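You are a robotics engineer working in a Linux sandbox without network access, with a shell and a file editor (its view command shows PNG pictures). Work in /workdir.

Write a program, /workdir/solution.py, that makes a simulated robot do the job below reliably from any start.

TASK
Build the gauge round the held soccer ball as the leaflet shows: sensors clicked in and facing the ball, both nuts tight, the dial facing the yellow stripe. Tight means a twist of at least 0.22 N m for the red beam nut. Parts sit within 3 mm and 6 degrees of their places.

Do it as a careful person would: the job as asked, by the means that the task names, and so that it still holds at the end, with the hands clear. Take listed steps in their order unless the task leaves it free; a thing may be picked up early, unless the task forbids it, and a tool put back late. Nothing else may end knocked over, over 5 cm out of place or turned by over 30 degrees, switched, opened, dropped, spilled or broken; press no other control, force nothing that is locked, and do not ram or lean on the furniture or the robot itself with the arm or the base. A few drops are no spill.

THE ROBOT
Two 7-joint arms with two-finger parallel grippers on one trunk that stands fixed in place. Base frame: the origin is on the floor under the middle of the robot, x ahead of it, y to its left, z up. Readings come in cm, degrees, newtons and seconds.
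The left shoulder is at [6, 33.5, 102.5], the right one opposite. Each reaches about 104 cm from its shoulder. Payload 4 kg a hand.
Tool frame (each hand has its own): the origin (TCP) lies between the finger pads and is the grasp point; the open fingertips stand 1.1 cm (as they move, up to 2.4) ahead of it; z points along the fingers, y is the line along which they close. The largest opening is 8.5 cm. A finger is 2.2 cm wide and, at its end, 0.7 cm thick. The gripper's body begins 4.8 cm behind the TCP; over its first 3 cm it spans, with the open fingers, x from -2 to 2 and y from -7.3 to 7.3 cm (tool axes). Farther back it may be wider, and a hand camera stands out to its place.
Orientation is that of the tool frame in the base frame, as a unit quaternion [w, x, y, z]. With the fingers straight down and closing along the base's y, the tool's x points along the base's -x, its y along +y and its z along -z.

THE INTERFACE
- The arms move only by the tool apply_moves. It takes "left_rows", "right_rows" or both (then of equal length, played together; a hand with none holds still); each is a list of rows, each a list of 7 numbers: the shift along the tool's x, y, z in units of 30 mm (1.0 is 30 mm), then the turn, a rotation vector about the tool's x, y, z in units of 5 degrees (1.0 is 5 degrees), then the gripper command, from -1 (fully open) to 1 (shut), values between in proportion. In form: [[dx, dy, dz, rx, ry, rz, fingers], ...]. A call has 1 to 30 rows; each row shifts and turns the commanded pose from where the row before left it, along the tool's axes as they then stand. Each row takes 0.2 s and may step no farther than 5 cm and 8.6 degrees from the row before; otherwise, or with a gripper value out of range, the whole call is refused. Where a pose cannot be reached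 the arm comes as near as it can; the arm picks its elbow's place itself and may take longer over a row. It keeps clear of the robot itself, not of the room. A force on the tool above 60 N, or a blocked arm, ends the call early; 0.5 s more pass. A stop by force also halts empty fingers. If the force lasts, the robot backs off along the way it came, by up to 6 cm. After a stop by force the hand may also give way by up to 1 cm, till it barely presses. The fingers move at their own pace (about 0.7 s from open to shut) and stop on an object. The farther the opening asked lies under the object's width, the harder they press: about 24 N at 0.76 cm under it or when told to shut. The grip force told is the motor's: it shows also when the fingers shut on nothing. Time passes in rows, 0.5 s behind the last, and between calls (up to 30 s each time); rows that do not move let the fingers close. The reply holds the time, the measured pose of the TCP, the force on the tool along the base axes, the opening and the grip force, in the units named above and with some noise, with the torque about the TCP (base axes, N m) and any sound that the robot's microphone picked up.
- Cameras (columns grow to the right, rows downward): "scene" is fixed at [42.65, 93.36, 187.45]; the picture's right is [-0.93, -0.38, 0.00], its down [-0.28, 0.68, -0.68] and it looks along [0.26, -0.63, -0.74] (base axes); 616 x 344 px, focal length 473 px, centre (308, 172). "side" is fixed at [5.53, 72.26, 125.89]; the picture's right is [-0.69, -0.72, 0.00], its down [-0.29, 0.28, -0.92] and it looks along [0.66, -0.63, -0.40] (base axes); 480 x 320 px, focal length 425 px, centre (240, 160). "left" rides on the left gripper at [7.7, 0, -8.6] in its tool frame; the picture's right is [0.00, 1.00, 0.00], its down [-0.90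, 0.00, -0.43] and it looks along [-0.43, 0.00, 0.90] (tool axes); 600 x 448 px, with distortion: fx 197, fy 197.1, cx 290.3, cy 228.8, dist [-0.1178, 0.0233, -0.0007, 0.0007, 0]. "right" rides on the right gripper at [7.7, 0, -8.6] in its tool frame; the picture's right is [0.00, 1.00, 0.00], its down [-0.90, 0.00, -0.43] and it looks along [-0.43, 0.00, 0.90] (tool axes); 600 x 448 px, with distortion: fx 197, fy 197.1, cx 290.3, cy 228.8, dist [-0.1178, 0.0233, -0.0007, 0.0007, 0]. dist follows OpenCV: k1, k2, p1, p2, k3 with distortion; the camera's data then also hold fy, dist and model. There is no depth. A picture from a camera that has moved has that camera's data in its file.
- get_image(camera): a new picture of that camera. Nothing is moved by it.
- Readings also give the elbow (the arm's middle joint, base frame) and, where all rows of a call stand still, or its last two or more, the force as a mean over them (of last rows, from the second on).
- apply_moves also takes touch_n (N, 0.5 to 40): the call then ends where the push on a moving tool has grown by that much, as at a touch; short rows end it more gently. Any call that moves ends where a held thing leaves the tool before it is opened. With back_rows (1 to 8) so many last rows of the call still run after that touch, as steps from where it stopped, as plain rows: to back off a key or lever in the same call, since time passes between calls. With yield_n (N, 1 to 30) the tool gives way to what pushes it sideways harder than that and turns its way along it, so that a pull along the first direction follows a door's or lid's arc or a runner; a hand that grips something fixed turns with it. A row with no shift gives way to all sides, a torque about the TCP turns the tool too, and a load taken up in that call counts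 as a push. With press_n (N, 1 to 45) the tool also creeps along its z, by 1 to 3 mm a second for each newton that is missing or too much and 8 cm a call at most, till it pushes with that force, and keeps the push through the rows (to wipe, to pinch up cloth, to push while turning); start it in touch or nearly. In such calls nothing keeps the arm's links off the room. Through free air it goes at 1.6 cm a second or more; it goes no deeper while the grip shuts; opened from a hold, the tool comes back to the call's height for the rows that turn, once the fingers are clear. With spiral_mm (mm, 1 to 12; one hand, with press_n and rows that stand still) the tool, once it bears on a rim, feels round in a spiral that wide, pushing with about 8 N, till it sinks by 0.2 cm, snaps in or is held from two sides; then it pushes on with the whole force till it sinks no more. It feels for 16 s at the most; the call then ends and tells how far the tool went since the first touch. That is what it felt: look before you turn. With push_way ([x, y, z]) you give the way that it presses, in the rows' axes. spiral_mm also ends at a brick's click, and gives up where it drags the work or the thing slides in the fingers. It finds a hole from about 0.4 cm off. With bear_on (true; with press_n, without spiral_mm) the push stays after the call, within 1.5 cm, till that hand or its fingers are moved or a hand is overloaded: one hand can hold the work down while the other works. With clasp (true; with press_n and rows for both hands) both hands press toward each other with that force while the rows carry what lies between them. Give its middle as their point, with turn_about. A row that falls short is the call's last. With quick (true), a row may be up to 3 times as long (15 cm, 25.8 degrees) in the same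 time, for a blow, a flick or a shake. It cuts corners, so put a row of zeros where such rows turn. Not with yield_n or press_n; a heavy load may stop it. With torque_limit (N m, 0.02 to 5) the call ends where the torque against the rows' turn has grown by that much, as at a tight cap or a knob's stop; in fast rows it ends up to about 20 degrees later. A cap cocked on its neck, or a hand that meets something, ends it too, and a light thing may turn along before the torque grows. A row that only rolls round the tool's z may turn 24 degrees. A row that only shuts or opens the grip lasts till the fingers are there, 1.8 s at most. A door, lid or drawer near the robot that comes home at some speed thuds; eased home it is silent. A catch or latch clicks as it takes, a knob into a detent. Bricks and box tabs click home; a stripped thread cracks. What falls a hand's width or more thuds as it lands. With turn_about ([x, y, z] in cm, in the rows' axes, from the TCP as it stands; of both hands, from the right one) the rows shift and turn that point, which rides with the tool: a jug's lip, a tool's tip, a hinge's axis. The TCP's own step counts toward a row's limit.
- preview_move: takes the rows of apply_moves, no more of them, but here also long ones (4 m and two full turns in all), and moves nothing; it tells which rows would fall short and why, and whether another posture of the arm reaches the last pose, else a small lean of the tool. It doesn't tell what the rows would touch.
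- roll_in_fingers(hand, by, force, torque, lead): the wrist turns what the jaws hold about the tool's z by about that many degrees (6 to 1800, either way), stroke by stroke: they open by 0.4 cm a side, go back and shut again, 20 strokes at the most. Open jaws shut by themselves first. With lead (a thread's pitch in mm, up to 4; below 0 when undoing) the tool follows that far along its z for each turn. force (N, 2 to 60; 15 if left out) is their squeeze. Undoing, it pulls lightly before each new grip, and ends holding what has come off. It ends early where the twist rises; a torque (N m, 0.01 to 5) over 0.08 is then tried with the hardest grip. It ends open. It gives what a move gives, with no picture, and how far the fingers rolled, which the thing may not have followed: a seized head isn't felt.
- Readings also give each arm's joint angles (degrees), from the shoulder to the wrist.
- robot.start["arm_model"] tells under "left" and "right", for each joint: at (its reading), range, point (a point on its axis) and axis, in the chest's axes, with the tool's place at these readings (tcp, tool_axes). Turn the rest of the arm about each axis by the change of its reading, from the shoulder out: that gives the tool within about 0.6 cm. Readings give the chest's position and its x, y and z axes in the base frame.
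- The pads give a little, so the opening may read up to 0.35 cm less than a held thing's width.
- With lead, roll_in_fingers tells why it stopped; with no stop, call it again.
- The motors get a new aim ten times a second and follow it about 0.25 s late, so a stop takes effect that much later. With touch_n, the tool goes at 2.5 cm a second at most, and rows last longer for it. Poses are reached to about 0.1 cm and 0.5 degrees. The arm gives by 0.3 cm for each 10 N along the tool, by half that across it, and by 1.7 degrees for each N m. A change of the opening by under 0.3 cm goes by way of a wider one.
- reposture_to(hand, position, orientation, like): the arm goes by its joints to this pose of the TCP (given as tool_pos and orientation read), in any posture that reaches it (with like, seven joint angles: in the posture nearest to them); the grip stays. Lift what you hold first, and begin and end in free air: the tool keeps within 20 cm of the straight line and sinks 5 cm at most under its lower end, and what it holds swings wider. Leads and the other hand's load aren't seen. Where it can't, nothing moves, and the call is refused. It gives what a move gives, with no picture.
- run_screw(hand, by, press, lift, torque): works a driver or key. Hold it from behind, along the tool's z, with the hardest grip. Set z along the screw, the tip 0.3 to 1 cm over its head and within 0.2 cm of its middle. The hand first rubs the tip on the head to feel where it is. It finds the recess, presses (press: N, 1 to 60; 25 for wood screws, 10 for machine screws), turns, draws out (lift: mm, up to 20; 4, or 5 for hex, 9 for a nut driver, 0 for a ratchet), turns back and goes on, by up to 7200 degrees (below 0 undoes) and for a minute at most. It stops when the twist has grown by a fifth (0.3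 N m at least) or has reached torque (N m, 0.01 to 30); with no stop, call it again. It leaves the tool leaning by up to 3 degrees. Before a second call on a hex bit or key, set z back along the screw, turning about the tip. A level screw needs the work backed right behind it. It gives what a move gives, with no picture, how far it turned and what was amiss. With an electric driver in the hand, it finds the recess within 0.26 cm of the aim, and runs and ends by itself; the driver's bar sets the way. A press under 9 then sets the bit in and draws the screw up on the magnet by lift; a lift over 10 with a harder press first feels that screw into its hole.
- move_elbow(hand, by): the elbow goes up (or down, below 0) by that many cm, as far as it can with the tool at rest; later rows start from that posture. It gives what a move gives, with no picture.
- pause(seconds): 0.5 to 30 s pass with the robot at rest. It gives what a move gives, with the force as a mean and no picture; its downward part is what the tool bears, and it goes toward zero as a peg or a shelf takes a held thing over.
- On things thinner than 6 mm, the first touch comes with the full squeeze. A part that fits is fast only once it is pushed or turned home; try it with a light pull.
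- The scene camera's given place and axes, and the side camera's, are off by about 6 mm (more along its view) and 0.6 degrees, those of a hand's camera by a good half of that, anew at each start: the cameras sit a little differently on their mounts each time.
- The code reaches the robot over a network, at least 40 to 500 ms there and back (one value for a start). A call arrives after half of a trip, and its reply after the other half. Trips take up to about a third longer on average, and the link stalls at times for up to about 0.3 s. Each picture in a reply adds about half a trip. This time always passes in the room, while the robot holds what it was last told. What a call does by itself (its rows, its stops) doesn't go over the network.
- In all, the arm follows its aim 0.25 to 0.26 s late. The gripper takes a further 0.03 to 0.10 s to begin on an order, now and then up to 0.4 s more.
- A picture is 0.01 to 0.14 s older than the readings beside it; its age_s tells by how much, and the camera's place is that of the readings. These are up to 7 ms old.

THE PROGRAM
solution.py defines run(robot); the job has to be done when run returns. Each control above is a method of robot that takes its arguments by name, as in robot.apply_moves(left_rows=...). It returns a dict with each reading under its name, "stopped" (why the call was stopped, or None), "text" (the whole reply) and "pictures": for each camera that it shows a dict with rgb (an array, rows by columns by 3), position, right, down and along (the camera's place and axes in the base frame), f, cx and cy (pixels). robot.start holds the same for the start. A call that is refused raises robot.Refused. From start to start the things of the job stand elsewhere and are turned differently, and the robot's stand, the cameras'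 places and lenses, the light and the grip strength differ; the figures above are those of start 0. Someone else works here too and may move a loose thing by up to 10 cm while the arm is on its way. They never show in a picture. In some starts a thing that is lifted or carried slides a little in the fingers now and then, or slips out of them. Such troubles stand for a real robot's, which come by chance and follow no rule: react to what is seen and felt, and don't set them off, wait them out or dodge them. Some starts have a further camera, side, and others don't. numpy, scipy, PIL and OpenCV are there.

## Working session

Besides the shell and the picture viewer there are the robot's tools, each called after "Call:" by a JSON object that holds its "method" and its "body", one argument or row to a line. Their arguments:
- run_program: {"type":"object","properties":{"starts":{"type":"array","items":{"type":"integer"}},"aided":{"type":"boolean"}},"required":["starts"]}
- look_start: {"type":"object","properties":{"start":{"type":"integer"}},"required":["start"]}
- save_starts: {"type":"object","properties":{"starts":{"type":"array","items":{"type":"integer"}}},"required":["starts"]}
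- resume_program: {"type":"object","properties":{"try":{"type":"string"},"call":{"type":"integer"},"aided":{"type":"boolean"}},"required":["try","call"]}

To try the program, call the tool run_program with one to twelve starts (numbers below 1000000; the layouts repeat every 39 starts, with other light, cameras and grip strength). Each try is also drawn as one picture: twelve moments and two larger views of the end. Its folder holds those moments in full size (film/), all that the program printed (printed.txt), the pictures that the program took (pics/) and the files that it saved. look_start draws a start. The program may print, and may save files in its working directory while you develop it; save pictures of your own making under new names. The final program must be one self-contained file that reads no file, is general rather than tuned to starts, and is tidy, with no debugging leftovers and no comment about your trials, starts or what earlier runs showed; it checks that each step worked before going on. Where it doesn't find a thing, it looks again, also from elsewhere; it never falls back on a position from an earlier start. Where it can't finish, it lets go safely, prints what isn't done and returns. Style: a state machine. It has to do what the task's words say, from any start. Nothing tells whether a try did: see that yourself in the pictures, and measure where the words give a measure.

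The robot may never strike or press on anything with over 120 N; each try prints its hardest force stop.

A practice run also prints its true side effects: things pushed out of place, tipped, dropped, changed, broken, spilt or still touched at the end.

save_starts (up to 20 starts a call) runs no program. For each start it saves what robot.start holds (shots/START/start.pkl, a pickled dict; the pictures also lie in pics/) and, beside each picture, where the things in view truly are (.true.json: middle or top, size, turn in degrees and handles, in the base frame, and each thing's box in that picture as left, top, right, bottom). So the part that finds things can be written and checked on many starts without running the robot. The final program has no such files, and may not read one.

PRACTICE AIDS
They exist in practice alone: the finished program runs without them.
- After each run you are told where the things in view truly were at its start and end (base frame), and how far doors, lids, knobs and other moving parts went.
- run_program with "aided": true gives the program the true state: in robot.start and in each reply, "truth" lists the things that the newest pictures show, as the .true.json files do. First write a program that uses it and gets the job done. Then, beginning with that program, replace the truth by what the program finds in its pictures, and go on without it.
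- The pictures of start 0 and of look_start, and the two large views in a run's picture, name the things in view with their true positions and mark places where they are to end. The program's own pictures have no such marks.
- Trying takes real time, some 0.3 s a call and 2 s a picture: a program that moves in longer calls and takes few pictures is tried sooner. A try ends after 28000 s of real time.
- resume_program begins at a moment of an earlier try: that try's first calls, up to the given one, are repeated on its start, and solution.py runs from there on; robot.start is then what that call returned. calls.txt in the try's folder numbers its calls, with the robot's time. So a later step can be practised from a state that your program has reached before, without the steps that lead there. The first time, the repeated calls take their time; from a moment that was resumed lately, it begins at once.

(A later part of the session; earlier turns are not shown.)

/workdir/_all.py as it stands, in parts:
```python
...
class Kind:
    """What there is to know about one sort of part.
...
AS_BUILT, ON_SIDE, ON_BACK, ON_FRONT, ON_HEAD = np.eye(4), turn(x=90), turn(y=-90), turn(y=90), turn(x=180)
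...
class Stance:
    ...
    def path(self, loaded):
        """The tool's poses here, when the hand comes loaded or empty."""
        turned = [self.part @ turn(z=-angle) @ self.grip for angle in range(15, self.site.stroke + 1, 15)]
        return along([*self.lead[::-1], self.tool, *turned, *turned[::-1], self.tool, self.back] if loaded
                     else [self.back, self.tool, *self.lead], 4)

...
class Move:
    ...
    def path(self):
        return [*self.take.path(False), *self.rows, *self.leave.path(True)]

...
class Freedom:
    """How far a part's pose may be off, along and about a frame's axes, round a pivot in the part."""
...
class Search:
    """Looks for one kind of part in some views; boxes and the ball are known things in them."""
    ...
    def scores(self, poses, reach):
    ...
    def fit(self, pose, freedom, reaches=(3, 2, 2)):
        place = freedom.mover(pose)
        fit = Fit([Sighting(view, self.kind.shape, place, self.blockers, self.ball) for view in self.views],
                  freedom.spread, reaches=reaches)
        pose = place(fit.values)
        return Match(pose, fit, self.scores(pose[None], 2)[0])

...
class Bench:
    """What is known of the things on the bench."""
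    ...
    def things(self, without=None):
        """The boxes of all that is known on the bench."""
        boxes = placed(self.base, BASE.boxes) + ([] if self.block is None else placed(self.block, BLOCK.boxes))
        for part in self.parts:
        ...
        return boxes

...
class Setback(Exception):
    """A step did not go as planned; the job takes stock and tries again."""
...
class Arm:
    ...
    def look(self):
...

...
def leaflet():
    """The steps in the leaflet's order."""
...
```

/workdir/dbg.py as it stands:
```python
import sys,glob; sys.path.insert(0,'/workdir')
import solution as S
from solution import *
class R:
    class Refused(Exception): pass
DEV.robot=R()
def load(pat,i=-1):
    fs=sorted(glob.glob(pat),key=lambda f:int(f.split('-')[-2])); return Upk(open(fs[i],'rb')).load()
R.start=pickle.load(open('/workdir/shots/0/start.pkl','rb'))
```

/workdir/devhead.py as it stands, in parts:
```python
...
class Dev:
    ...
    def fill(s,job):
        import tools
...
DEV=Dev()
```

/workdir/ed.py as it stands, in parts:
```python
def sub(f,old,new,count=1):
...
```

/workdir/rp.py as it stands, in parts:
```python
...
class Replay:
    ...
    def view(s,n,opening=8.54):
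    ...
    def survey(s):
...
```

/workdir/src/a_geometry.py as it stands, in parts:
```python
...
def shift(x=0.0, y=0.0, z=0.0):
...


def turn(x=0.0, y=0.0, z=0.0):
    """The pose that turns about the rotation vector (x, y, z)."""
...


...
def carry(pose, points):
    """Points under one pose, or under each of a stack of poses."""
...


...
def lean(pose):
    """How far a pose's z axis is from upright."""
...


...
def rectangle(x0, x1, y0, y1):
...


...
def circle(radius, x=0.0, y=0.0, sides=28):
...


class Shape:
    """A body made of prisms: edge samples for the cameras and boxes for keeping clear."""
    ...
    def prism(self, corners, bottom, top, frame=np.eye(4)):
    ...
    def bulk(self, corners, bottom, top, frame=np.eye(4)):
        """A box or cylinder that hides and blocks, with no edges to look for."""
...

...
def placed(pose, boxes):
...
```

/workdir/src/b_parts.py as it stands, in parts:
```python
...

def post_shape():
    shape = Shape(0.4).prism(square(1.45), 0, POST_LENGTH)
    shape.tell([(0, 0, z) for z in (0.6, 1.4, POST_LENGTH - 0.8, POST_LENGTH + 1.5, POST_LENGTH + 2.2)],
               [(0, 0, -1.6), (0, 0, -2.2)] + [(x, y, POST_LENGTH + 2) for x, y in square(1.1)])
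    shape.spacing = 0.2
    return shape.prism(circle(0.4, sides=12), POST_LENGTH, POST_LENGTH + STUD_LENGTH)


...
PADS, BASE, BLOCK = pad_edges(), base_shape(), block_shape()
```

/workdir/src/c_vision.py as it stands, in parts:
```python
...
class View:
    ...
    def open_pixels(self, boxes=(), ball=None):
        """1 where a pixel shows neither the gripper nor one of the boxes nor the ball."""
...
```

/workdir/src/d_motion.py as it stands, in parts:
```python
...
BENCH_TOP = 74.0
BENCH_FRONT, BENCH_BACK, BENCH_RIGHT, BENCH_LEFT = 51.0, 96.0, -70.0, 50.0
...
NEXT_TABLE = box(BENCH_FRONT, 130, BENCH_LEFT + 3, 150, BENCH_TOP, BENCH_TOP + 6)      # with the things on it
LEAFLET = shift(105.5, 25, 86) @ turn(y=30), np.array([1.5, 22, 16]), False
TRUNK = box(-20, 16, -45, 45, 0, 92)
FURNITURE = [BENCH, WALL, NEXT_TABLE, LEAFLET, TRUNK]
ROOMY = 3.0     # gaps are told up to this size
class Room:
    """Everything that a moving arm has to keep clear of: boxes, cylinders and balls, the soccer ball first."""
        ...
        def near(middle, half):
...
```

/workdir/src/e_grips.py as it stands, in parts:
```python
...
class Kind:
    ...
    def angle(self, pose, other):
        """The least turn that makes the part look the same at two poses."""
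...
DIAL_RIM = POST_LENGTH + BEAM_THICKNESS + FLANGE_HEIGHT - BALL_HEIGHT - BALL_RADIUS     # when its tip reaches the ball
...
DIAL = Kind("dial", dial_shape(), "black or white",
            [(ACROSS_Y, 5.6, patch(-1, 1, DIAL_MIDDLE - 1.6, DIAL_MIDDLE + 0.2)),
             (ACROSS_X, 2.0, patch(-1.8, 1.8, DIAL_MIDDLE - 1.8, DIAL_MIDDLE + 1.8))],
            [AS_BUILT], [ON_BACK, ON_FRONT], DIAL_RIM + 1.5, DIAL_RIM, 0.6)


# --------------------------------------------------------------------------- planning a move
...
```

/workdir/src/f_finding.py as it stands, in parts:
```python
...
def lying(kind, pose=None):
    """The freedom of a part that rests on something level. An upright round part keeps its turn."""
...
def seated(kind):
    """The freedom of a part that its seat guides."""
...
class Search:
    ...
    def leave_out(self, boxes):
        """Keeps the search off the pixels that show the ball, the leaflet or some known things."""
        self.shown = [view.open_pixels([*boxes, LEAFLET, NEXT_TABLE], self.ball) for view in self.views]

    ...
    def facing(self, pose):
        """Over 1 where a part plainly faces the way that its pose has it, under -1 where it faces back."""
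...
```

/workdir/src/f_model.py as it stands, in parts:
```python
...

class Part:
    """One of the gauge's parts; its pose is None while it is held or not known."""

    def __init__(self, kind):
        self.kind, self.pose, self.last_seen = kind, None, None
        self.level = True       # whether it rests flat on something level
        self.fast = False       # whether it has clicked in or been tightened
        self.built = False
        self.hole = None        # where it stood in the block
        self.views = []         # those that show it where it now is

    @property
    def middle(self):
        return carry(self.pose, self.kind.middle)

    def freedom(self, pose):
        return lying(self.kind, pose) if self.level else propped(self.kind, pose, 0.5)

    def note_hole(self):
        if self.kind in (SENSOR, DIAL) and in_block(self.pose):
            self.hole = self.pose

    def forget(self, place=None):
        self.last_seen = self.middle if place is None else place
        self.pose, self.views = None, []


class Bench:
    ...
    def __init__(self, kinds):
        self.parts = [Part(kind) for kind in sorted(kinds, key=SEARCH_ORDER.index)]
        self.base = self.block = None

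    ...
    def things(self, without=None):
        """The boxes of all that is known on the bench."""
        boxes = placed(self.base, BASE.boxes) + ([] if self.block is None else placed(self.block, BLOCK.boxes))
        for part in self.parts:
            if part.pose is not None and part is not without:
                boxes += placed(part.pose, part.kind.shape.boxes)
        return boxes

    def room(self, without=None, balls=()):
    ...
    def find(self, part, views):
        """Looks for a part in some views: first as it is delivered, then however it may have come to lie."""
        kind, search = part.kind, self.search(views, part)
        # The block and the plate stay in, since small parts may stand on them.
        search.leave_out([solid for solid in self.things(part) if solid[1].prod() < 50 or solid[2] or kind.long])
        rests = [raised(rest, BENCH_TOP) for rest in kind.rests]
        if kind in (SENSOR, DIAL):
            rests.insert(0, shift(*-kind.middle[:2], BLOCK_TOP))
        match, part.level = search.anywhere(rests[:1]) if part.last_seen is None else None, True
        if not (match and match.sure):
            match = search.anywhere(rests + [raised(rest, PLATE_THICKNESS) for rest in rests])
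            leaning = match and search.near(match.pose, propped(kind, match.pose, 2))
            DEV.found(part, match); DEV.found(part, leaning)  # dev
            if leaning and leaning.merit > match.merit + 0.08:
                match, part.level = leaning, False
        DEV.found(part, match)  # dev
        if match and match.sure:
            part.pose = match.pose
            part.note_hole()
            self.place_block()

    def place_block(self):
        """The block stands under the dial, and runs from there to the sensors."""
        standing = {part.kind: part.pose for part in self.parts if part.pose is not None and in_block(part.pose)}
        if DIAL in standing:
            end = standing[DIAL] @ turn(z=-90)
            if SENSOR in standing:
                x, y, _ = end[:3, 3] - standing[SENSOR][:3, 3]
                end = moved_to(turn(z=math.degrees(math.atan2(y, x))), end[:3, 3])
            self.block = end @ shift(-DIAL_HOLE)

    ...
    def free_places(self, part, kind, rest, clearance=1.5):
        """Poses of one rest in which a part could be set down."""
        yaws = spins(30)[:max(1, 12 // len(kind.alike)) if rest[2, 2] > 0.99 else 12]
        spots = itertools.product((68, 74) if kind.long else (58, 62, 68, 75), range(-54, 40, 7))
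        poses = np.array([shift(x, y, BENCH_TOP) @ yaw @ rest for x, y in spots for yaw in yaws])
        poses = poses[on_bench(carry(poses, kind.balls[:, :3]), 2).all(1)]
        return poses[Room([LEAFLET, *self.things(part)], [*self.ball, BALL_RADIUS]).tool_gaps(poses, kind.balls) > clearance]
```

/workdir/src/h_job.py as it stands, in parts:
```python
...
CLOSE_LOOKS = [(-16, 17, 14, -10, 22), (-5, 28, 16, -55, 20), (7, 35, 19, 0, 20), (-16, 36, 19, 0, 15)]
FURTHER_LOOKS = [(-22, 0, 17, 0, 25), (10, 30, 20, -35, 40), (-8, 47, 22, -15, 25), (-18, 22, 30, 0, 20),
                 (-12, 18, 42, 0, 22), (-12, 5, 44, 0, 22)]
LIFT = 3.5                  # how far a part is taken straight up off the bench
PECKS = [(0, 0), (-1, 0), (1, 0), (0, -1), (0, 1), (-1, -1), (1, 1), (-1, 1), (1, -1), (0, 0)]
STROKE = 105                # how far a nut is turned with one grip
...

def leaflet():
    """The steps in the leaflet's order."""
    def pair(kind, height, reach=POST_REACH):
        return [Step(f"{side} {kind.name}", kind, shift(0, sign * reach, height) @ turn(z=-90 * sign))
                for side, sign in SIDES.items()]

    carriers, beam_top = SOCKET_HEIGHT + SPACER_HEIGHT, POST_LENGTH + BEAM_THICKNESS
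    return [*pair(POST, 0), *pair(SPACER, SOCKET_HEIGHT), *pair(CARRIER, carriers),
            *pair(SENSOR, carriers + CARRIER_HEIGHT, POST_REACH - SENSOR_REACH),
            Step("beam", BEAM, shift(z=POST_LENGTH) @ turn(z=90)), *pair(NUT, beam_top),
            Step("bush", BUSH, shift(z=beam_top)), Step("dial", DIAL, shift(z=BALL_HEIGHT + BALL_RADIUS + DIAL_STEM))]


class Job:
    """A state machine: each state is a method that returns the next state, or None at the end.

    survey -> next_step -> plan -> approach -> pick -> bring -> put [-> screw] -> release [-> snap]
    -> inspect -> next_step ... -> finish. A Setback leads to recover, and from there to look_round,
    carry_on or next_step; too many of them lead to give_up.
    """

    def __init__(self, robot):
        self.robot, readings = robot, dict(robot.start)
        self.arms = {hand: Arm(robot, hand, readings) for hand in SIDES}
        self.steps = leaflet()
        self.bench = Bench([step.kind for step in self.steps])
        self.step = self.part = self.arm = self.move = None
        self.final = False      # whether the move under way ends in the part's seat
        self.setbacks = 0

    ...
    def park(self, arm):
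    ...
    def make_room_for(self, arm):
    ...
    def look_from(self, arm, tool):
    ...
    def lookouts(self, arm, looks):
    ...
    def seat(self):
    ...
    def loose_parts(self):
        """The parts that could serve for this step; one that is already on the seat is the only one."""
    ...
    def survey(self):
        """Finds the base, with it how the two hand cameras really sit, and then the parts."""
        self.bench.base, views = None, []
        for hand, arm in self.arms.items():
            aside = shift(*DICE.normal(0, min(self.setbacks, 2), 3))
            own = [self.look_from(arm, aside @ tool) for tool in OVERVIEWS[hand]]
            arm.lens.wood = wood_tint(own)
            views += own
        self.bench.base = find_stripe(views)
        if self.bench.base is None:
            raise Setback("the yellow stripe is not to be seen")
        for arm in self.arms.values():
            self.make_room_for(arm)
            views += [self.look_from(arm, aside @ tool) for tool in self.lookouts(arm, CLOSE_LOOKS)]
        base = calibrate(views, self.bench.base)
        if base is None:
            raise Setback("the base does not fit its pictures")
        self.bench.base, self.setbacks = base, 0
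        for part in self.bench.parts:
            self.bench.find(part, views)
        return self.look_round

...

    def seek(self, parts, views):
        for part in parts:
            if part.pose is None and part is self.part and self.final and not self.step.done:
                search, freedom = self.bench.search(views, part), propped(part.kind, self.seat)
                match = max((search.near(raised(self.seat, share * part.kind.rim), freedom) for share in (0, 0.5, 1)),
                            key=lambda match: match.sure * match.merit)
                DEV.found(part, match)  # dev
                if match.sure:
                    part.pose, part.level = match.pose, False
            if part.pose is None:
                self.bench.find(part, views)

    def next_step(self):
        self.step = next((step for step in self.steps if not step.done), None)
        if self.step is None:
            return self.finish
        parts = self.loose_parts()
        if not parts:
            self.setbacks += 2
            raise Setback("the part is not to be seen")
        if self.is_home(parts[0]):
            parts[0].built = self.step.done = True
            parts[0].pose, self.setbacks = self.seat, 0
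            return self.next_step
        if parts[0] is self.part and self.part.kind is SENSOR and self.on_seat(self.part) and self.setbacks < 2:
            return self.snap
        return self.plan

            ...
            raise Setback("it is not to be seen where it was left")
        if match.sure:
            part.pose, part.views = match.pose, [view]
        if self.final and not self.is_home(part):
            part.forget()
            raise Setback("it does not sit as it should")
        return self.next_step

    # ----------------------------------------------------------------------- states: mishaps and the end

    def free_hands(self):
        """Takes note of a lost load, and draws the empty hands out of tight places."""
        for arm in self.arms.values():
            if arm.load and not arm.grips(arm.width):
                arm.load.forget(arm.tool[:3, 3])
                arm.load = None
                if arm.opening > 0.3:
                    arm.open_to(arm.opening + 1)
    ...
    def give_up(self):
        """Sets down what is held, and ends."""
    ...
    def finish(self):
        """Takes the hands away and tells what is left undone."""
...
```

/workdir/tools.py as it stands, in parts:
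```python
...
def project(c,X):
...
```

```bash
cd /workdir && export OPENBLAS_NUM_THREADS=1 && cat > t51.py <<'E'
from rp import *
ims=[]
for run,ns in (('027_start106',(225,235)),('027_start103',(746,749))):
    r=Replay(run); r.survey(); pickle.dump((r.lens['left'].mount,r.lens['right'].mount,r.lens['left'].wood,r.lens['right'].wood,r.bench.base),open(f'/tmp/{run}.pkl','wb'))
    for n in ns:
        v=r.view(n); im=(255*(v.smooth/255)**.7).astype(np.uint8).copy()
        for x in range(90,121,5):
            for y in range(0,51,5):
                p,ok=v.project(np.array([[x,y,74.]])); 
                if ok[0]: cv2.circle(im,tuple(int(round(a)) for a in p[0]),1,(255,0,0) if x==100 else (0,255,0),-1)
        ims.append(im)
cv2.imwrite('v1.png',np.vstack([np.hstack(ims[:2]),np.hstack(ims[2:])])[...,::-1])
E
timeout 300 python3 t51.py
```

```text
calib [-0.1   0.02 -0.02 -0.    0.   -0.21  0.07 -0.   -0.55 -0.53 -0.11 -0.02 -0.06 -0.06  0.08 -0.12  0.38  0.14] [0.81 0.75 0.98 0.97] [71.91 -9.84 75.18][-0.  0.  0.]
calib [ 0.18 -0.02 -0.02  0.    0.    0.92  0.05 -0.04 -0.42  0.29  0.24  0.71 -0.08  0.29  0.02 -0.07 -0.    0.02] [0.78 0.77 0.96 0.98] [71.82 -9.73 75.18][ 0.   0.  -0.1]
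```

View /workdir/v1.png

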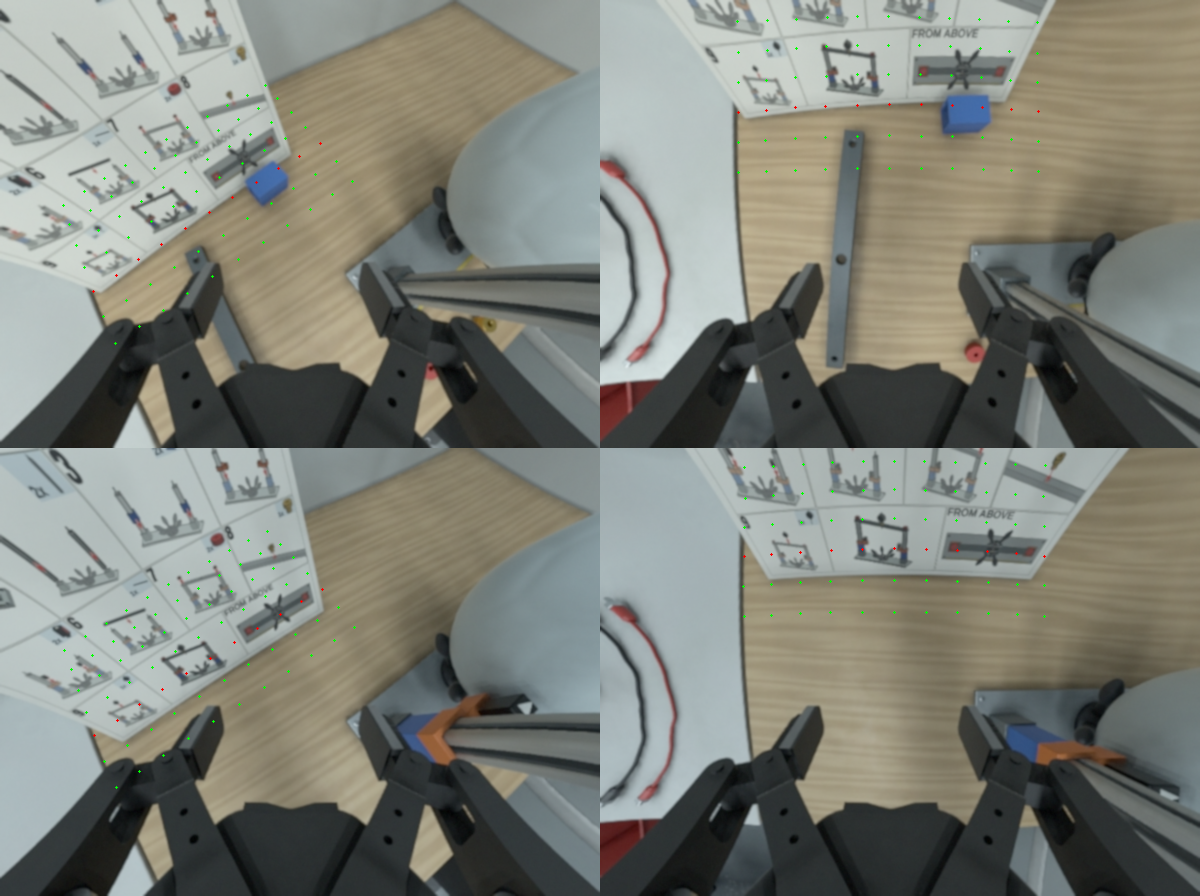

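```bash
cd /workdir && export OPENBLAS_NUM_THREADS=1 && sed -n 60,233p src/a_geometry.py
```

```text
def apart(a, b):
    """The distance and the angle between two poses."""
    step = inverse(a) @ b
    return np.linalg.norm(step[:3, 3]), np.linalg.norm(rotation_vector(step))


def between(a, b, share):
    pose = a @ turn(*rotation_vector(inverse(a) @ b) * share)
    pose[:3, 3] = a[:3, 3] + (b[:3, 3] - a[:3, 3]) * share
    return pose


def raised(pose, height):
    return shift(z=height) @ pose


def moved_to(pose, place):
    return shift(*(place - pose[:3, 3])) @ pose


def lean(pose):
    """How far a pose's z axis is from upright."""
    return math.degrees(math.acos(np.clip(pose[2, 2], -1, 1)))


def aim(yaw, pitch, camera_up=True):
    """Tool axes: fingers down, swung up by pitch toward the heading yaw, closing level."""
    return turn(z=yaw) @ turn(y=-pitch) @ turn(x=180) @ turn(z=0 if camera_up else 180)


def spins(step):
    return [turn(z=angle) for angle in range(0, 360, step)]


def ramp(value, low, high):
    return np.clip((value - low) / (high - low), 0, 1)


def unit(v):
    return v / np.maximum(np.linalg.norm(v, axis=-1, keepdims=True), 1e-9)


# --------------------------------------------------------------------------- shapes

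def rectangle(x0, x1, y0, y1):
    return np.array([[x0, y0], [x1, y0], [x1, y1], [x0, y1]], float)


def square(half, x=0.0, y=0.0):
    return rectangle(x - half, x + half, y - half, y + half)


def circle(radius, x=0.0, y=0.0, sides=28):
    angle = np.arange(sides) * 2 * math.pi / sides
    radius = radius * 1.5 / (0.5 + math.cos(math.pi / sides))
    return np.c_[x + radius * np.cos(angle), y + radius * np.sin(angle)]


class Shape:
    """A body made of prisms: edge samples for the cameras and boxes for keeping clear."""

    OUTLINE, CREASE, ROUND = 0, 1, 2

    def __init__(self, spacing=0.3):
        self.spacing = spacing
        self.points = self.tangents = self.normals_a = self.normals_b = np.zeros((0, 3))
        self.kinds = np.zeros(0, int)
        self.boxes = []
        self.telltales = np.zeros((0, 4))

    def edge(self, start, end, normal_a, normal_b, kind, frame):
        start, end = np.asarray(start, float), np.asarray(end, float)
        count = max(1, round(np.linalg.norm(end - start) / self.spacing))
        points = start + np.outer((np.arange(count) + 0.5) / count, end - start)
        self.points = np.r_[self.points, carry(frame, points)]
        for name, way in (("tangents", unit(end - start)), ("normals_a", normal_a), ("normals_b", normal_b)):
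            setattr(self, name, np.r_[getattr(self, name), np.tile(frame[:3, :3] @ way, (count, 1))])
        self.kinds = np.r_[self.kinds, np.full(count, kind)]

    def prism(self, corners, bottom, top, frame=np.eye(4)):
        following = np.roll(corners, -1, axis=0)
        along = unit(following - corners)
        normals = np.c_[along[:, 1], -along[:, 0], np.zeros(len(corners))]
        upright = self.ROUND if len(corners) > 8 else self.CREASE
        for i, (a, b) in enumerate(zip(corners, following)):
            self.edge([*a, top], [*b, top], normals[i], UP, self.CREASE, frame)
            self.edge([*a, bottom], [*b, bottom], normals[i], -UP, self.CREASE, frame)
            self.edge([*a, bottom], [*a, top], normals[i], normals[i - 1], upright, frame)
        return self.bulk(corners, bottom, top, frame)

    def bulk(self, corners, bottom, top, frame=np.eye(4)):
        """A box or cylinder that hides and blocks, with no edges to look for."""
        low, high = np.r_[corners.min(0), bottom], np.r_[corners.max(0), top]
        self.boxes.append((frame @ shift(*(low + high) / 2), (high - low) / 2, len(corners) > 8))
        return self

    def tell(self, inside, outside):
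        """Points that must show the body's colour and points that must not; they tell its ends."""
        self.telltales = np.r_[np.c_[inside, np.ones(len(inside))], np.c_[outside, -np.ones(len(outside))]]
        return self

    def drop(self, unwanted):
        for name in ("points", "tangents", "normals_a", "normals_b", "kinds"):
            setattr(self, name, getattr(self, name)[~unwanted])
        return self

    def balls(self):
        """The body as balls (x, y, z, radius)."""
        balls = []
        for frame, half, _ in self.boxes:
            counts = np.ceil(half / 0.8).astype(int)
            cells = itertools.product(*[(np.arange(n) * 2 + 1 - n) / n * h for n, h in zip(counts, half)])
            balls += [[*carry(frame, np.array(cell)), 1.15 * (half / counts).min()] for cell in cells]
        return np.array(balls)

    def outline(self, corners, height, facing=1, frame=np.eye(4)):
        """A hole's rim or a mark on a flat face."""
        for a, b in zip(corners, np.roll(corners, -1, axis=0)):
            self.edge([*a, height], [*b, height], facing * UP, facing * UP, self.OUTLINE, frame)
        return self


class Solids:
    """Boxes and cylinders in one frame."""

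    def __init__(self, boxes):
        self.middles = np.array([pose[:3, 3] for pose, _, _ in boxes]).reshape(-1, 3)
        self.axes = np.array([pose[:3, :3] for pose, _, _ in boxes]).reshape(-1, 3, 3)
        self.halves = np.array([half for _, half, _ in boxes]).reshape(-1, 3)
        self.rounds = np.array([is_round for _, _, is_round in boxes], bool)

    def local(self, points):
        return (points[None] - self.middles[:, None]) @ self.axes

    def distances(self, points):
        """For each solid and point, how far the point lies outside it."""
        out = np.abs(self.local(points))
        rim = np.hypot(out[self.rounds, :, 0], out[self.rounds, :, 1])
        out[self.rounds, :, 0], out[self.rounds, :, 1] = rim, 0
        out -= self.halves[:, None]
        inside = np.minimum(np.maximum(np.maximum(out[..., 0], out[..., 1]), out[..., 2]), 0)
        np.maximum(out, 0, out=out)
        return np.sqrt(np.einsum("ijk,ijk->ij", out, out)) + inside

    def hide(self, points, eye, grow):
        """Which points have one of the solids between them and the eye."""
        start = self.local(points)
        way = self.local(eye[None]) - start + 1e-9
        half = np.maximum(self.halves[:, None] + grow, 1e-3)
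        one, other = (-half - start) / way, (half - start) / way
        enter, leave = np.minimum(one, other).max(-1), np.maximum(one, other).min(-1)
        if self.rounds.any():
            p, d, radius = start[self.rounds, :, :2], way[self.rounds, :, :2], half[self.rounds, :, 0]
            a, b = (d * d).sum(-1), (p * d).sum(-1)
            root = np.sqrt(np.maximum(b * b - a * ((p * p).sum(-1) - radius ** 2), 0))
            enter[self.rounds] = np.maximum(enter[self.rounds], (-b - root) / a)
            leave[self.rounds] = np.minimum(leave[self.rounds], (-b + root) / a)
        return (np.maximum(enter, 0) < np.minimum(leave, 1)).any(0)


def placed(pose, boxes):
    return [(pose @ frame, half, is_round) for frame, half, is_round in boxes]


def bar(start, end, thickness, width):
    """A box between two points of the tool's y-z plane, width wide along the tool's x."""
    (y0, z0), (y1, z1) = start, end
    frame = shift(0, (y0 + y1) / 2, (z0 + z1) / 2) @ turn(x=math.degrees(math.atan2(y0 - y1, z1 - z0)))
    return frame, np.array([width, thickness, math.hypot(y1 - y0, z1 - z0)]) / 2, False


def box(x0, x1, y0, y1, z0, z1, is_round=False):
    low, high = np.array([x0, y0, z0], float), np.array([x1, y1, z1], float)
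    return shift(*(low + high) / 2), (high - low) / 2, is_round
```

Call:
{"method": "save_starts", "body": {
  "starts": [100,101,102,104,105,107,108]
}}

```text
shots/100: start.pkl, pics/000_scene.true.json, pics/000_right.true.json, pics/000_left.true.json, pics/000_side.true.json
shots/101: start.pkl, pics/000_scene.true.json, pics/000_right.true.json, pics/000_left.true.json, pics/000_side.true.json
shots/102: start.pkl, pics/000_scene.true.json, pics/000_right.true.json, pics/000_left.true.json, pics/000_side.true.json
shots/104: start.pkl, pics/000_scene.true.json, pics/000_right.true.json, pics/000_left.true.json, pics/000_side.true.json
shots/105: start.pkl, pics/000_scene.true.json, pics/000_right.true.json, pics/000_left.true.json, pics/000_side.true.json
shots/107: start.pkl, pics/000_scene.true.json, pics/000_right.true.json, pics/000_left.true.json, pics/000_side.true.json
shots/108: start.pkl, pics/000_scene.true.json, pics/000_right.true.json, pics/000_left.true.json, pics/000_side.true.json
```

```bash
cd /workdir && export OPENBLAS_NUM_THREADS=1 && cat > t52.py <<'E'
import pickle,numpy as np,cv2
ims=[]
X,Y=np.meshgrid(np.arange(125,85,-0.5),np.arange(60,-75,-0.5),indexing='ij')
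for n in range(39):
    p=pickle.load(open(f'shots/{n}/start.pkl','rb'))['pictures']['scene']
    d=np.stack([X,Y,0*X+74],-1)-p['position']; z=d@p['along']
    u=(d@p['right'])/z*p['f']+p['cx']; v=(d@p['down'])/z*p['f']+p['cy']
    im=cv2.remap(np.asarray(p['rgb']),u.astype('f4'),v.astype('f4'),cv2.INTER_LINEAR); im=(255*(im/255)**.7).astype('u1')
    im[50,::4]=(255,0,0); im[::4,120]=(255,0,0); cv2.putText(im,str(n),(240,75),0,.5,(0,255,0))
    ims.append(im)
ims.append(0*im)
cv2.imwrite('v1.png',np.vstack([np.hstack(ims[i:i+5]) for i in range(0,40,5)])[...,::-1])
E
python3 t52.py
```

```text
(no output)
```

View /workdir/v1.png

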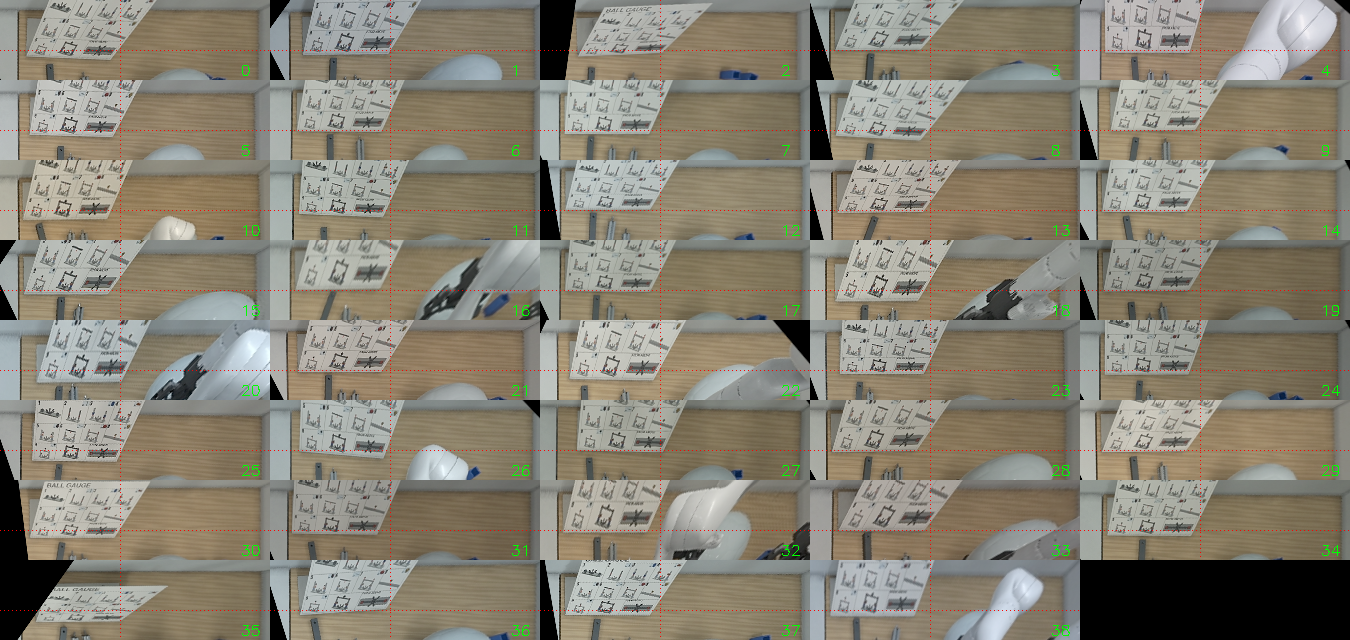

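```bash
cd /workdir && export OPENBLAS_NUM_THREADS=1 && cat >> rp.py <<'E'
    def quick(s):
        f=f'/tmp/{s.run}.pkl'
        if not os.path.exists(f):
            s.survey(); pickle.dump((s.lens['left'].mount,s.lens['right'].mount,s.lens['left'].wood,s.lens['right'].wood,s.bench.base),open(f,'wb'))
        s.bench=Bench([t.kind for t in leaflet()])
        s.lens['left'].mount,s.lens['right'].mount,s.lens['left'].wood,s.lens['right'].wood,s.bench.base=pickle.load(open(f,'rb'))
        s.views=[s.view(n) for n in s.ns[:11]]
        return s.views
E
cat > t53.py <<'E'
from rp import *
def mk(tilt=30,w=21,L=30):
    return Shape(0.5).prism(rectangle(0,0.3,-w,w),0,L,turn(y=tilt))
K=Kind('leaflet',mk(),'grey',[],[AS_BUILT],[],0,0)
ims=[]
for n in range(100,110):
    r=Replay('027_start%d'%n); vs=r.quick()
    s=Search(vs,K,r.bench.things(),r.bench.ball)
    t=time.time()
    poses=np.array([shift(x,y,74)@turn(z=a) for x in np.arange(91,105,1.) for y in np.arange(19,32,1.) for a in range(-8,9,2)])
    sc=s.scores(poses,4); p=poses[sc.argmax()]
    m=s.fit(p,Freedom([1,1,.3,.1,8,2],np.zeros(3)),(10,8,8,6,6,5,4,3,2,2))
    print(n,six(p),round(sc.max(),2),six(m.pose),m.support,m.count,m.score,time.time()-t)
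    if n<104:
      for v in (vs[2],vs[9]):
        im=(255*(v.smooth/255)**.7).astype(np.uint8).copy()
        px,ok=v.project(carry(m.pose,K.shape.points[::3]))
        for q in px[ok]: cv2.circle(im,tuple(int(round(a)) for a in q),1,(255,0,0),-1)
        ims.append(im[:230])
cv2.imwrite('v1.png',np.vstack([np.hstack(ims[i:i+2]) for i in range(0,8,2)])[...,::-1])
E
timeout 550 python3 t53.py 2>&1 | grep -v calib
```

```text
100 [96. 24. 74.][0. 0. 0.] 0.67 [95.12 23.84 74.59][-0.  -0.5 -1. ] 0.9920424403183024 374 0.7168350812138581 0.6108264923095703
101 [98. 23. 74.][0. 0. 0.] 0.8 [97.92 23.04 74.58][-0.  -0.6 -0.5] 0.9891304347826086 364 0.7772883275280829 0.591637372970581
102 [99. 27. 74.][0. 0. 0.] 0.77 [98.67 27.05 74.52][ 0.  -0.9 -0.1] 0.9824561403508771 336 0.727107512679967 0.5566902160644531
103 [96. 24. 74.][0. 0. 0.] 0.74 [95.66 24.05 74.51][ 0.  -0.8  0.1] 0.9841688654353562 373 0.6987114006713513 0.6258330345153809
104 [97. 25. 74.][ 0.  0. -4.] 0.72 [97.04 25.54 74.51][ 0.  -0.7 -5. ] 0.9805555555555555 353 0.7530330666619488 0.5867936611175537
105 [99. 20. 74.][0. 0. 0.] 0.69 [98.08 19.91 74.67][ 0.  -0.  -0.5] 0.9866310160427807 369 0.7675032090057027 0.5971064567565918
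106 [99. 27. 74.][0. 0. 0.] 0.73 [98.46 27.31 74.54][ 0.  -0.1  0.8] 0.9942528735632183 346 0.7109902258962393 0.5734589099884033
107 [99. 27. 74.][0. 0. 0.] 0.78 [98.51 27.14 74.66][-0.  -0.2 -0.1] 0.997134670487106 348 0.7606542977663848 0.592893123626709
108 [95. 24. 74.][0. 0. 0.] 0.7 [95.09 24.61 74.57][ 0.  -0.4 -0.4] 0.9814814814814815 371 0.744759892920653 0.5883169174194336
109 [98. 27. 74.][0. 0. 0.] 0.73 [97.92 27.69 74.44][ 0.  -0.5 -0.5] 0.9943019943019943 349 0.7426637610686677 0.6141278743743896
```

View /workdir/v1.png

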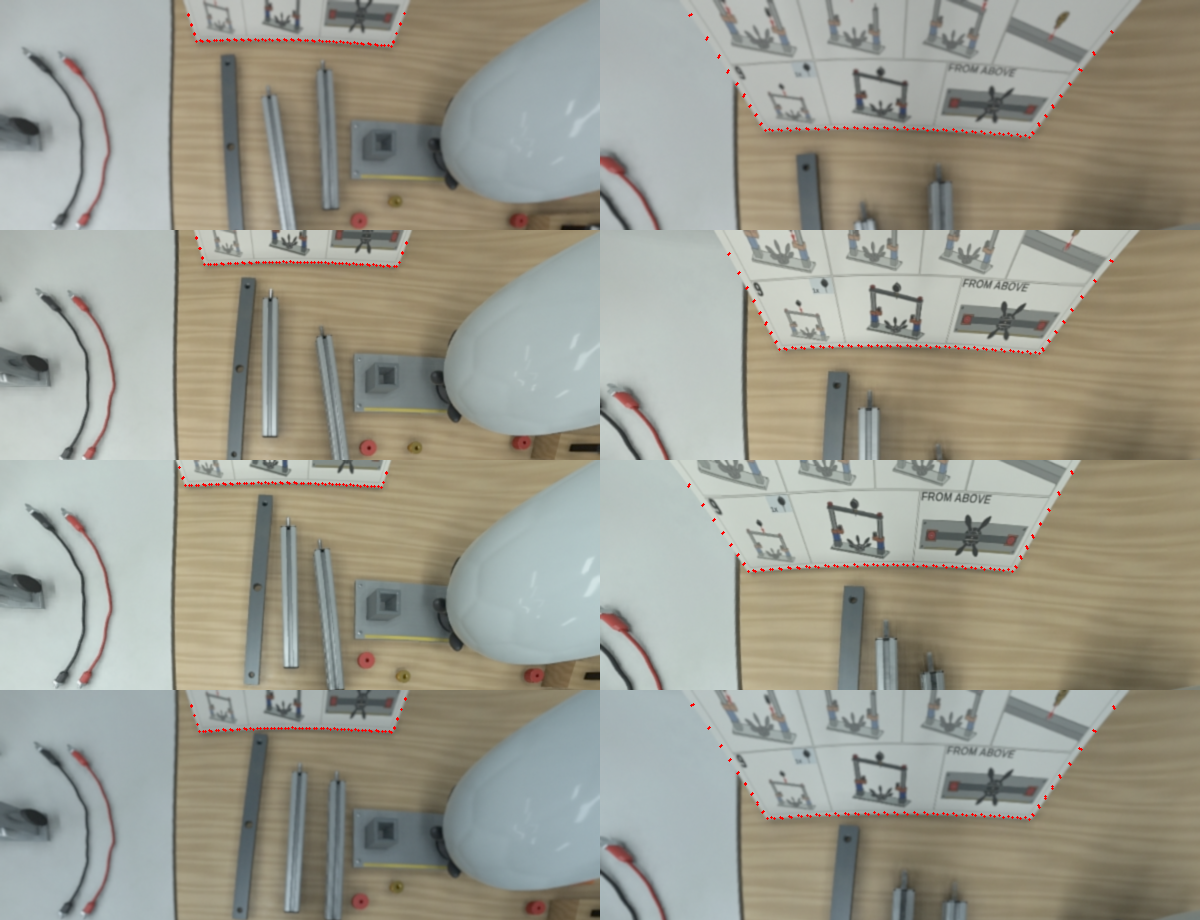

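```bash
cd /workdir && export OPENBLAS_NUM_THREADS=1 && cat ed.py; cat fake.py; cat t_mc.py; cat fk.sh fr.sh
```

```text
def sub(f,old,new,count=1):
    f='/workdir/'+f; s=open(f).read(); assert old in s,(f,old); open(f,'w').write(s.replace(old,new,count))
def cut(f,a,b,new):
    f='/workdir/'+f; s=open(f).read(); i=s.index(a); j=len(s) if b is None else s.index(b,i); open(f,'w').write(s[:i]+new+s[j:])
"""kinematic stand-in to catch crashes offline"""
import sys,pickle,os,time,numpy as np
os.makedirs('/tmp/f_start%s'%sys.argv[1],exist_ok=True); os.chdir('/tmp/f_start%s'%sys.argv[1])
sys.path.insert(0,'/tmp/fsol')
import solution as S
S.LOG.f=open('log.txt','w')
for f in __import__('glob').glob('*.pkl'): os.remove(f)
class Robot:
    class Refused(Exception): pass
    def __init__(s,n):
        s.start=pickle.load(open(f'/workdir/shots/{n}/start.pkl','rb')); s.r=dict(s.start); s.t=0
        s.C={h:S.Chain(s.start,h) for h in S.SIDES}; s.q={h:np.array(s.start[h+'_joint angles']) for h in S.SIDES}; s.w={h:8.54 for h in S.SIDES}
    def reply(s):
        o={'stopped':None,'text':'snap','time':round(s.t,1)}
        for h in S.SIDES:
            T=s.C[h].forward(s.q[h][None])[0][0]; x,y,z,w=S.Rotation.from_matrix(T[:3,:3]).as_quat()
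            o.update({h+'_tool_pos':T[:3,3],h+'_orientation':[w,x,y,z],h+'_joint angles':s.q[h],h+'_gripper_width':s.w[h],h+'_wrist_force':[0,0,0],h+'_mean force':[0,0,0],h+'_wrist_torque':[0,0,.5],h+'_grasp_force':0,h+'_elbow':s.C[h].forward(s.q[h][None])[1][0,3]})
        return o
    def reposture_to(s,hand,position,orientation,like):
        s.t+=1+np.abs(s.q[hand]-like).max()/20; s.q[hand]=np.array(like); return s.reply()
    def move_elbow(s,**k): return s.reply()
    def apply_moves(s,**k):
        if k.get('torque_limit')==.15:
            s.k=getattr(s,'k',0)+1
            if s.k%2==0: s.w[job.arm.hand]=3.3; return dict(s.reply(),stopped='torque')
        for h in S.SIDES:
            T=s.C[h].forward(s.q[h][None])[0][0]
            for r in k.get(h+'_rows',[]):
                assert np.linalg.norm(r[:3])*3<5 and np.linalg.norm(r[3:6])*5<8.6,r
                T=T@S.nudge(np.r_[np.array(r[:3])*3,np.array(r[3:6])*5]); q,ok=s.C[h].follow(s.q[h][None],T); s.q[h]=q[0]; s.t+=.2
                if (not ok[0] or s.C[h].play(q).min()<0) and getattr(s,'said',0)!=S.LOG.n: s.said=S.LOG.n; S.LOG('SHORT',q.round())
                s.w[h]=8.54*(1-r[6])/2 if r[6]<1 else job.move.width*(S.LOG.tag[-4:]!='snap')
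                if S.LOG.tag[-5:]=='screw': s.w[h]=max(s.w[h],3.3)
                if 'touch_n' in k and S.LOG.tag[-3:] in ('put','ink') and (T@job.arm.held-job.move.leave.part)[2,3]<0.05+.7*(job.part.kind is S.NUT and job.final): return dict(s.reply(),stopped='touch')
        s.t+=.9; return s.reply()
    def preview_move(s,**k):
        for h in S.SIDES:
            T=s.C[h].forward(s.q[h][None])[0][0]; P=[T]
            for r in k.get(h+'_rows',[]): P.append(P[-1]@S.nudge(np.r_[np.array(r[:3])*3,np.array(r[3:6])*5]))
            if len(P)>1: return {'text':'every row is in reach' if np.isfinite(s.C[h].trace(s.q[h][None],S.along(P))[1][0]) else 'no'}
    def get_image(s,camera):
        p=dict(s.start['pictures'][camera]); T=s.C[camera].forward(s.q[camera][None])[0][0]@job.arms[camera].lens.given
        p.update(position=T[:3,3],right=T[:3,0],down=T[:3,1],along=T[:3,2]); return {'pictures':{camera:p}}
class M:
    def __init__(s,p): s.pose=p; s.sure=s.likely=True; s.refuted=False; s.support=s.score=s.merit=1; s.count=s.samples=99
S.Search.__init__=lambda *a,**k:None; S.Search.near=S.Search.fit=lambda s,p,f:M(p); S.Search.facing=lambda *a:1
S.find_stripe=lambda v:S.shift(71.83,-9.81,75.2); S.calibrate=lambda v,b:b; S.wood_tint=lambda v:np.zeros(3)
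def find(s,part,views):
    if part is s.parts[0]: S.DEV.fill(job)
S.Bench.find=find
S.LOG.picture=lambda *a:None; S.DEV.match=lambda *a:None
if len(sys.argv)>2: exec(sys.argv[2])
r=Robot(int(sys.argv[1])); job=S.DEV.make(r)
try: job.run()
except S.Done: pass
S.LOG('robot time',r.t,'cpu',time.process_time())
"""t_mc.py KIND seed n [mode]: random rest/place; plans till the seat. mode 'far' = anywhere"""
import sys,pickle,os,time,numpy as np,resource
os.makedirs('/tmp/mv_start0',exist_ok=True); os.chdir('/tmp/mv_start0'); sys.path.insert(0,'/workdir'); sys.path.insert(0,'/tmp/mvsol')
import solution as S, tools
from solution import *
S.LOG.f=open('/dev/null','w')
K=getattr(S,sys.argv[1]); rng=np.random.default_rng(int(sys.argv[2]))
class R:
    class Refused(Exception): pass
def make(L):
    r=R(); r.start=pickle.load(open(f'/workdir/shots/{L}/start.pkl','rb')); job=Job(r); DEV.start=L
    job.bench.base=shift(71.83,-9.81,75.2); DEV.fill(job); return job
fixed=eval(sys.argv[4]) if len(sys.argv)>4 else None
for it in range(int(sys.argv[3])):
    L=rng.integers(39); job=make(L); b=job.bench
    steps=[s for s in job.steps if s.kind is K]; step=steps[-1]
    same=[p for p in b.parts if p.kind is K]; part=same[rng.integers(len(same))]
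    for s in job.steps:
        if s is step: break
        p=next(p for p in b.parts if p.kind is s.kind and not p.built and p is not part); p.pose=b.base@s.seat; p.built=s.done=True
    for _ in range(300):
        ri=rng.integers(len(K.rests)); x,y,yaw=rng.uniform(53,102),rng.uniform(-62,40),rng.uniform(0,360)
        if fixed: x,y,yaw,ri=fixed[it]
        T=shift(x,y,74)@turn(z=yaw)@K.rests[ri]
        if on_bench(carry(T,K.balls[:,:3]),0.5).all() and Room([LEAFLET,*b.things(part)],[*b.ball,11]).tool_gaps(T[None],K.balls)[0]>0.3: break
    else: continue
    part.pose=T; job.step=step; t=time.process_time(); res=[]
    try:
        for n in range(8):
            job.plan(); m=job.move; res.append('%s%s %.1f [%s > %s]'%(job.arm.hand[0],'F' if m.loose else '',m.cost,desc(m.take.tool).split(']')[1],desc(m.leave.tool).split(']')[1]))
            if job.final: break
            part.pose=m.leave.part; res[-1]+=' -> %s lean %.0f'%(part.middle[:2].round(),lean(part.pose))
        else: res.append('LOOP')
    except Setback as e: res.append('NOWAY')
    print(K.name,L,'(%.0f,%.0f,%.0f,%d)'%(x,y,yaw,ri),' | '.join(res),'%.0fs %dMB'%(time.process_time()-t,resource.getrusage(0).ru_maxrss//1000),flush=True)
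# fk.sh starts...
export OPENBLAS_NUM_THREADS=1
cp /workdir/solution.py /tmp/fsol/solution.py 2>/dev/null || (mkdir -p /tmp/fsol; cp /workdir/solution.py /tmp/fsol/)
printf '%s\n' "$@" | xargs -P ${P:-2} -I{} sh -c 'timeout 1500 python3 /workdir/fake.py {} > /tmp/fsol/out{}.txt 2>&1'
for i in "$@"; do echo "--- $i: $(tail -2 /tmp/fsol/out$i.txt | tr '\n' ' ') repos $(grep -c ' repos' /tmp/f_start$i/log.txt) $(grep 'robot time' /tmp/f_start$i/log.txt)"; grep -h "^plan\|SETB\|SHORT" /tmp/f_start$i/log.txt | awk '/SETB|SHORT|False/{print;f=1;next} f||$6>0.9{print} {f=0}' | cut -c1-170; done
```

```bash
cd /workdir && export OPENBLAS_NUM_THREADS=1 && cp -r src src_027 && cat > e1.py <<'E'
from ed import *
sub('src/b_parts.py','''def post_shape():''','''def leaflet_shape():
    """Origin on the bench under the middle of its lower edge; it leans back toward +x."""
    sheet = shift(z=0.55) @ turn(y=30)
    return Shape(0.5).prism(rectangle(0, 0.3, -21, 21), 0, 30, sheet).bulk(rectangle(0.5, 3, -21, 21), 1, 32, sheet)


def post_shape():''')
sub('src/d_motion.py','''LEAFLET = shift(105.5, 25, 86) @ turn(y=30), np.array([1.5, 22, 16]), False
''','')
sub('src/d_motion.py','NEXT_TABLE, LEAFLET, TRUNK','NEXT_TABLE, TRUNK')
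sub('src/e_grips.py','''DIAL_RIM + 1.5, DIAL_RIM, 0.6)
''','''DIAL_RIM + 1.5, DIAL_RIM, 0.6)
LEAFLET = Kind("leaflet", leaflet_shape(), "grey", [], [AS_BUILT], [], 0, 0)
''')
sub('src/f_finding.py','''"""Keeps the search off the pixels that show the ball, the leaflet or some known things."""
        self.shown = [view.open_pixels([*boxes, LEAFLET, NEXT_TABLE], self.ball) for view in self.views]''',
'''"""Keeps the search off the pixels that show the ball, the next table or some known things."""
        self.shown = [view.open_pixels([*boxes, NEXT_TABLE], self.ball) for view in self.views]''')
sub('src/f_model.py','self.base = self.block = None','self.base = self.block = self.leaflet = None')
sub('src/f_model.py','''        boxes = placed(self.base, BASE.boxes) + ([] if self.block is None else placed(self.block, BLOCK.boxes))
        for part in self.parts:
            if part.pose is not None and part is not without:
                boxes += placed(part.pose, part.kind.shape.boxes)
        return boxes
''','''        known = [(self.base, BASE), (self.block, BLOCK), (self.leaflet, LEAFLET.shape)]
        known += [(part.pose, part.kind.shape) for part in self.parts if part is not without]
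        return [solid for pose, shape in known if pose is not None for solid in placed(pose, shape.boxes)]
''')
sub('src/f_model.py','''        # The block and the plate stay in, since small parts may stand on them.
        search.leave_out([solid for solid in self.things(part) if solid[1].prod() < 50 or solid[2] or kind.long])
''','''        search.leave_out([solid for solid in self.things(part) if kind.long or not is_platform(*solid)])
''')
sub('src/f_model.py','''class Part:''','''def is_platform(pose, half, is_round):
    """Whether a box is one that small parts may stand on, as the block and the plate are."""
    return half.prod() > 50 and lean(pose) < 5 and not is_round


class Part:''')
sub('src/f_model.py','''    def place_block(self):''','''    def find_leaflet(self, views):
        """Looks for the leaflet at the back of the bench's left half, or near where it last stood."""
        if self.leaflet is None:
            middle, spans = shift(BENCH_BACK + 2, BENCH_LEFT / 2, BENCH_TOP), (9, 12, 4)
        else:
            middle, spans = self.leaflet, (3, 3, 2)
        poses = np.array([middle @ shift(x, y) @ turn(z=3 * yaw)
                          for x, y, yaw in itertools.product(*(range(-span, span + 1) for span in spans))])
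        search = Search(views, LEAFLET, [], self.ball)
        match = search.fit(poses[search.scores(poses, 4).argmax()], lying(LEAFLET), (10, 8, 6, 5, 4, 3, 2, 2))
        LOG("leaflet", six(match.pose), match.support, match.count, match.score)  # dev
        if match.sure and match.support > 0.7:
            self.leaflet = match.pose

    def place_block(self):''')
sub('src/f_model.py','Room([LEAFLET, *self.things(part)],','Room(self.things(part),')
sub('src/h_job.py','def leaflet():','def leaflet_steps():')
sub('src/h_job.py','self.steps = leaflet()','self.steps = leaflet_steps()')
sub('src/h_job.py','''                 (-12, 18, 42, 0, 22), (-12, 5, 44, 0, 22)]
''','''                 (-12, 18, 42, 0, 22), (-12, 5, 44, 0, 22)]
FACE_LOOK = (-17, 0, 32, 0, 45)
''')
sub('src/h_job.py','''            views += [self.look_from(arm, aside @ tool) for tool in self.lookouts(arm, CLOSE_LOOKS)]
''','''            views += [self.look_from(arm, aside @ tool) for tool in self.lookouts(arm, CLOSE_LOOKS)]
            self.park(arm)
            views.append(arm.look())
''')
sub('src/h_job.py','''        self.bench.base, self.setbacks = base, 0
        for part''','''        self.bench.base = base
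        self.bench.find_leaflet(views)
        if self.bench.leaflet is None:
            raise Setback("the leaflet is not to be seen")
        self.setbacks = 0
        for part''')
sub('src/h_job.py','''    def seek(self, parts, views):
''','''    def seek(self, parts, views):
        """Looks for lost parts in some views, first on the seat. A part that fell may have shifted the leaflet."""
        self.bench.find_leaflet(views)
''')
sub('src/h_job.py','''            return self.finish
        parts = self.loose_parts()''','''            return self.check_face
        parts = self.loose_parts()''')
sub('src/h_job.py','''    # ----------------------------------------------------------------------- states: mishaps and the end
''','''    def check_face(self):
        """Looks at the dial from the front, since a hand that sets it sees only its rim."""
        self.step, dial = self.steps[-1], next(part for part in self.bench.parts if part.kind is DIAL)
        self.step.done = dial.built = False
        self.make_room_for(self.arm)
        view = self.look_from(self.arm, *self.lookouts(self.arm, [FACE_LOOK]))
        search = self.bench.search([view], dial)
        match = search.near(dial.pose, seated(DIAL))
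        DEV.match("face %.1f" % search.facing(dial.pose), match, dial.pose, DIAL)  # dev
        if not match.likely or search.facing(match.pose) < 1:
            dial.forget()
            raise Setback("it is not to be seen in its place")
        dial.pose = match.pose
        if DIAL.angle(dial.pose, self.seat) > 90:
            raise Setback("it has its back to the stripe")
        self.step.done = dial.built = True
        return self.finish

    # ----------------------------------------------------------------------- states: mishaps and the end
''')
sub('src/h_job.py','''    -> inspect -> next_step ... -> finish. A Setback leads to recover, and from there to look_round,
    carry_on or next_step; too many of them lead to give_up.''','''    -> inspect -> next_step ... -> check_face -> finish. A Setback leads to recover, and from there to
    look_round or carry_on; too many of them lead to give_up.''')
sub('fake.py','S.Bench.find=find','S.Bench.find=find\ndef fl(s,v): s.leaflet=S.shift(97.5,25,74)\nS.Bench.find_leaflet=fl')
sub('t_mc.py','Room([LEAFLET,*b.things(part)]','Room(b.things(part)')
sub('t_mc.py','DEV.fill(job);','DEV.fill(job); job.bench.leaflet=shift(float(os.environ.get("LX",98)),25,74);')
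sub('rp.py','leaflet()','leaflet_steps()',9)
E
python3 e1.py; grep -n "def next_step" -A22 src/h_job.py
```

```text
225:    def next_step(self):
226-        self.step = next((step for step in self.steps if not step.done), None)
227-        if self.step is None:
228-            return self.check_face
229-        parts = self.loose_parts()
230-        if not parts:
231-            self.setbacks += 2
232-            raise Setback("the part is not to be seen")
233-        if self.is_home(parts[0]):
234-            parts[0].built = self.step.done = True
235-            parts[0].pose, self.setbacks = self.seat, 0
236-            return self.next_step
237-        if parts[0] is self.part and self.part.kind is SENSOR and self.on_seat(self.part) and self.setbacks < 2:
238-            return self.snap
239-        return self.plan
240-
241-    # ----------------------------------------------------------------------- states: planning
242-
243-    def plan(self):
244-        """Chooses the part, the arm and the grip; a part is set down between where none will do."""
245-        for self.final, moves in self.choices():
246-            for move in moves:
247-                move.cost += 0.5 * self.setbacks * DICE.random()
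```

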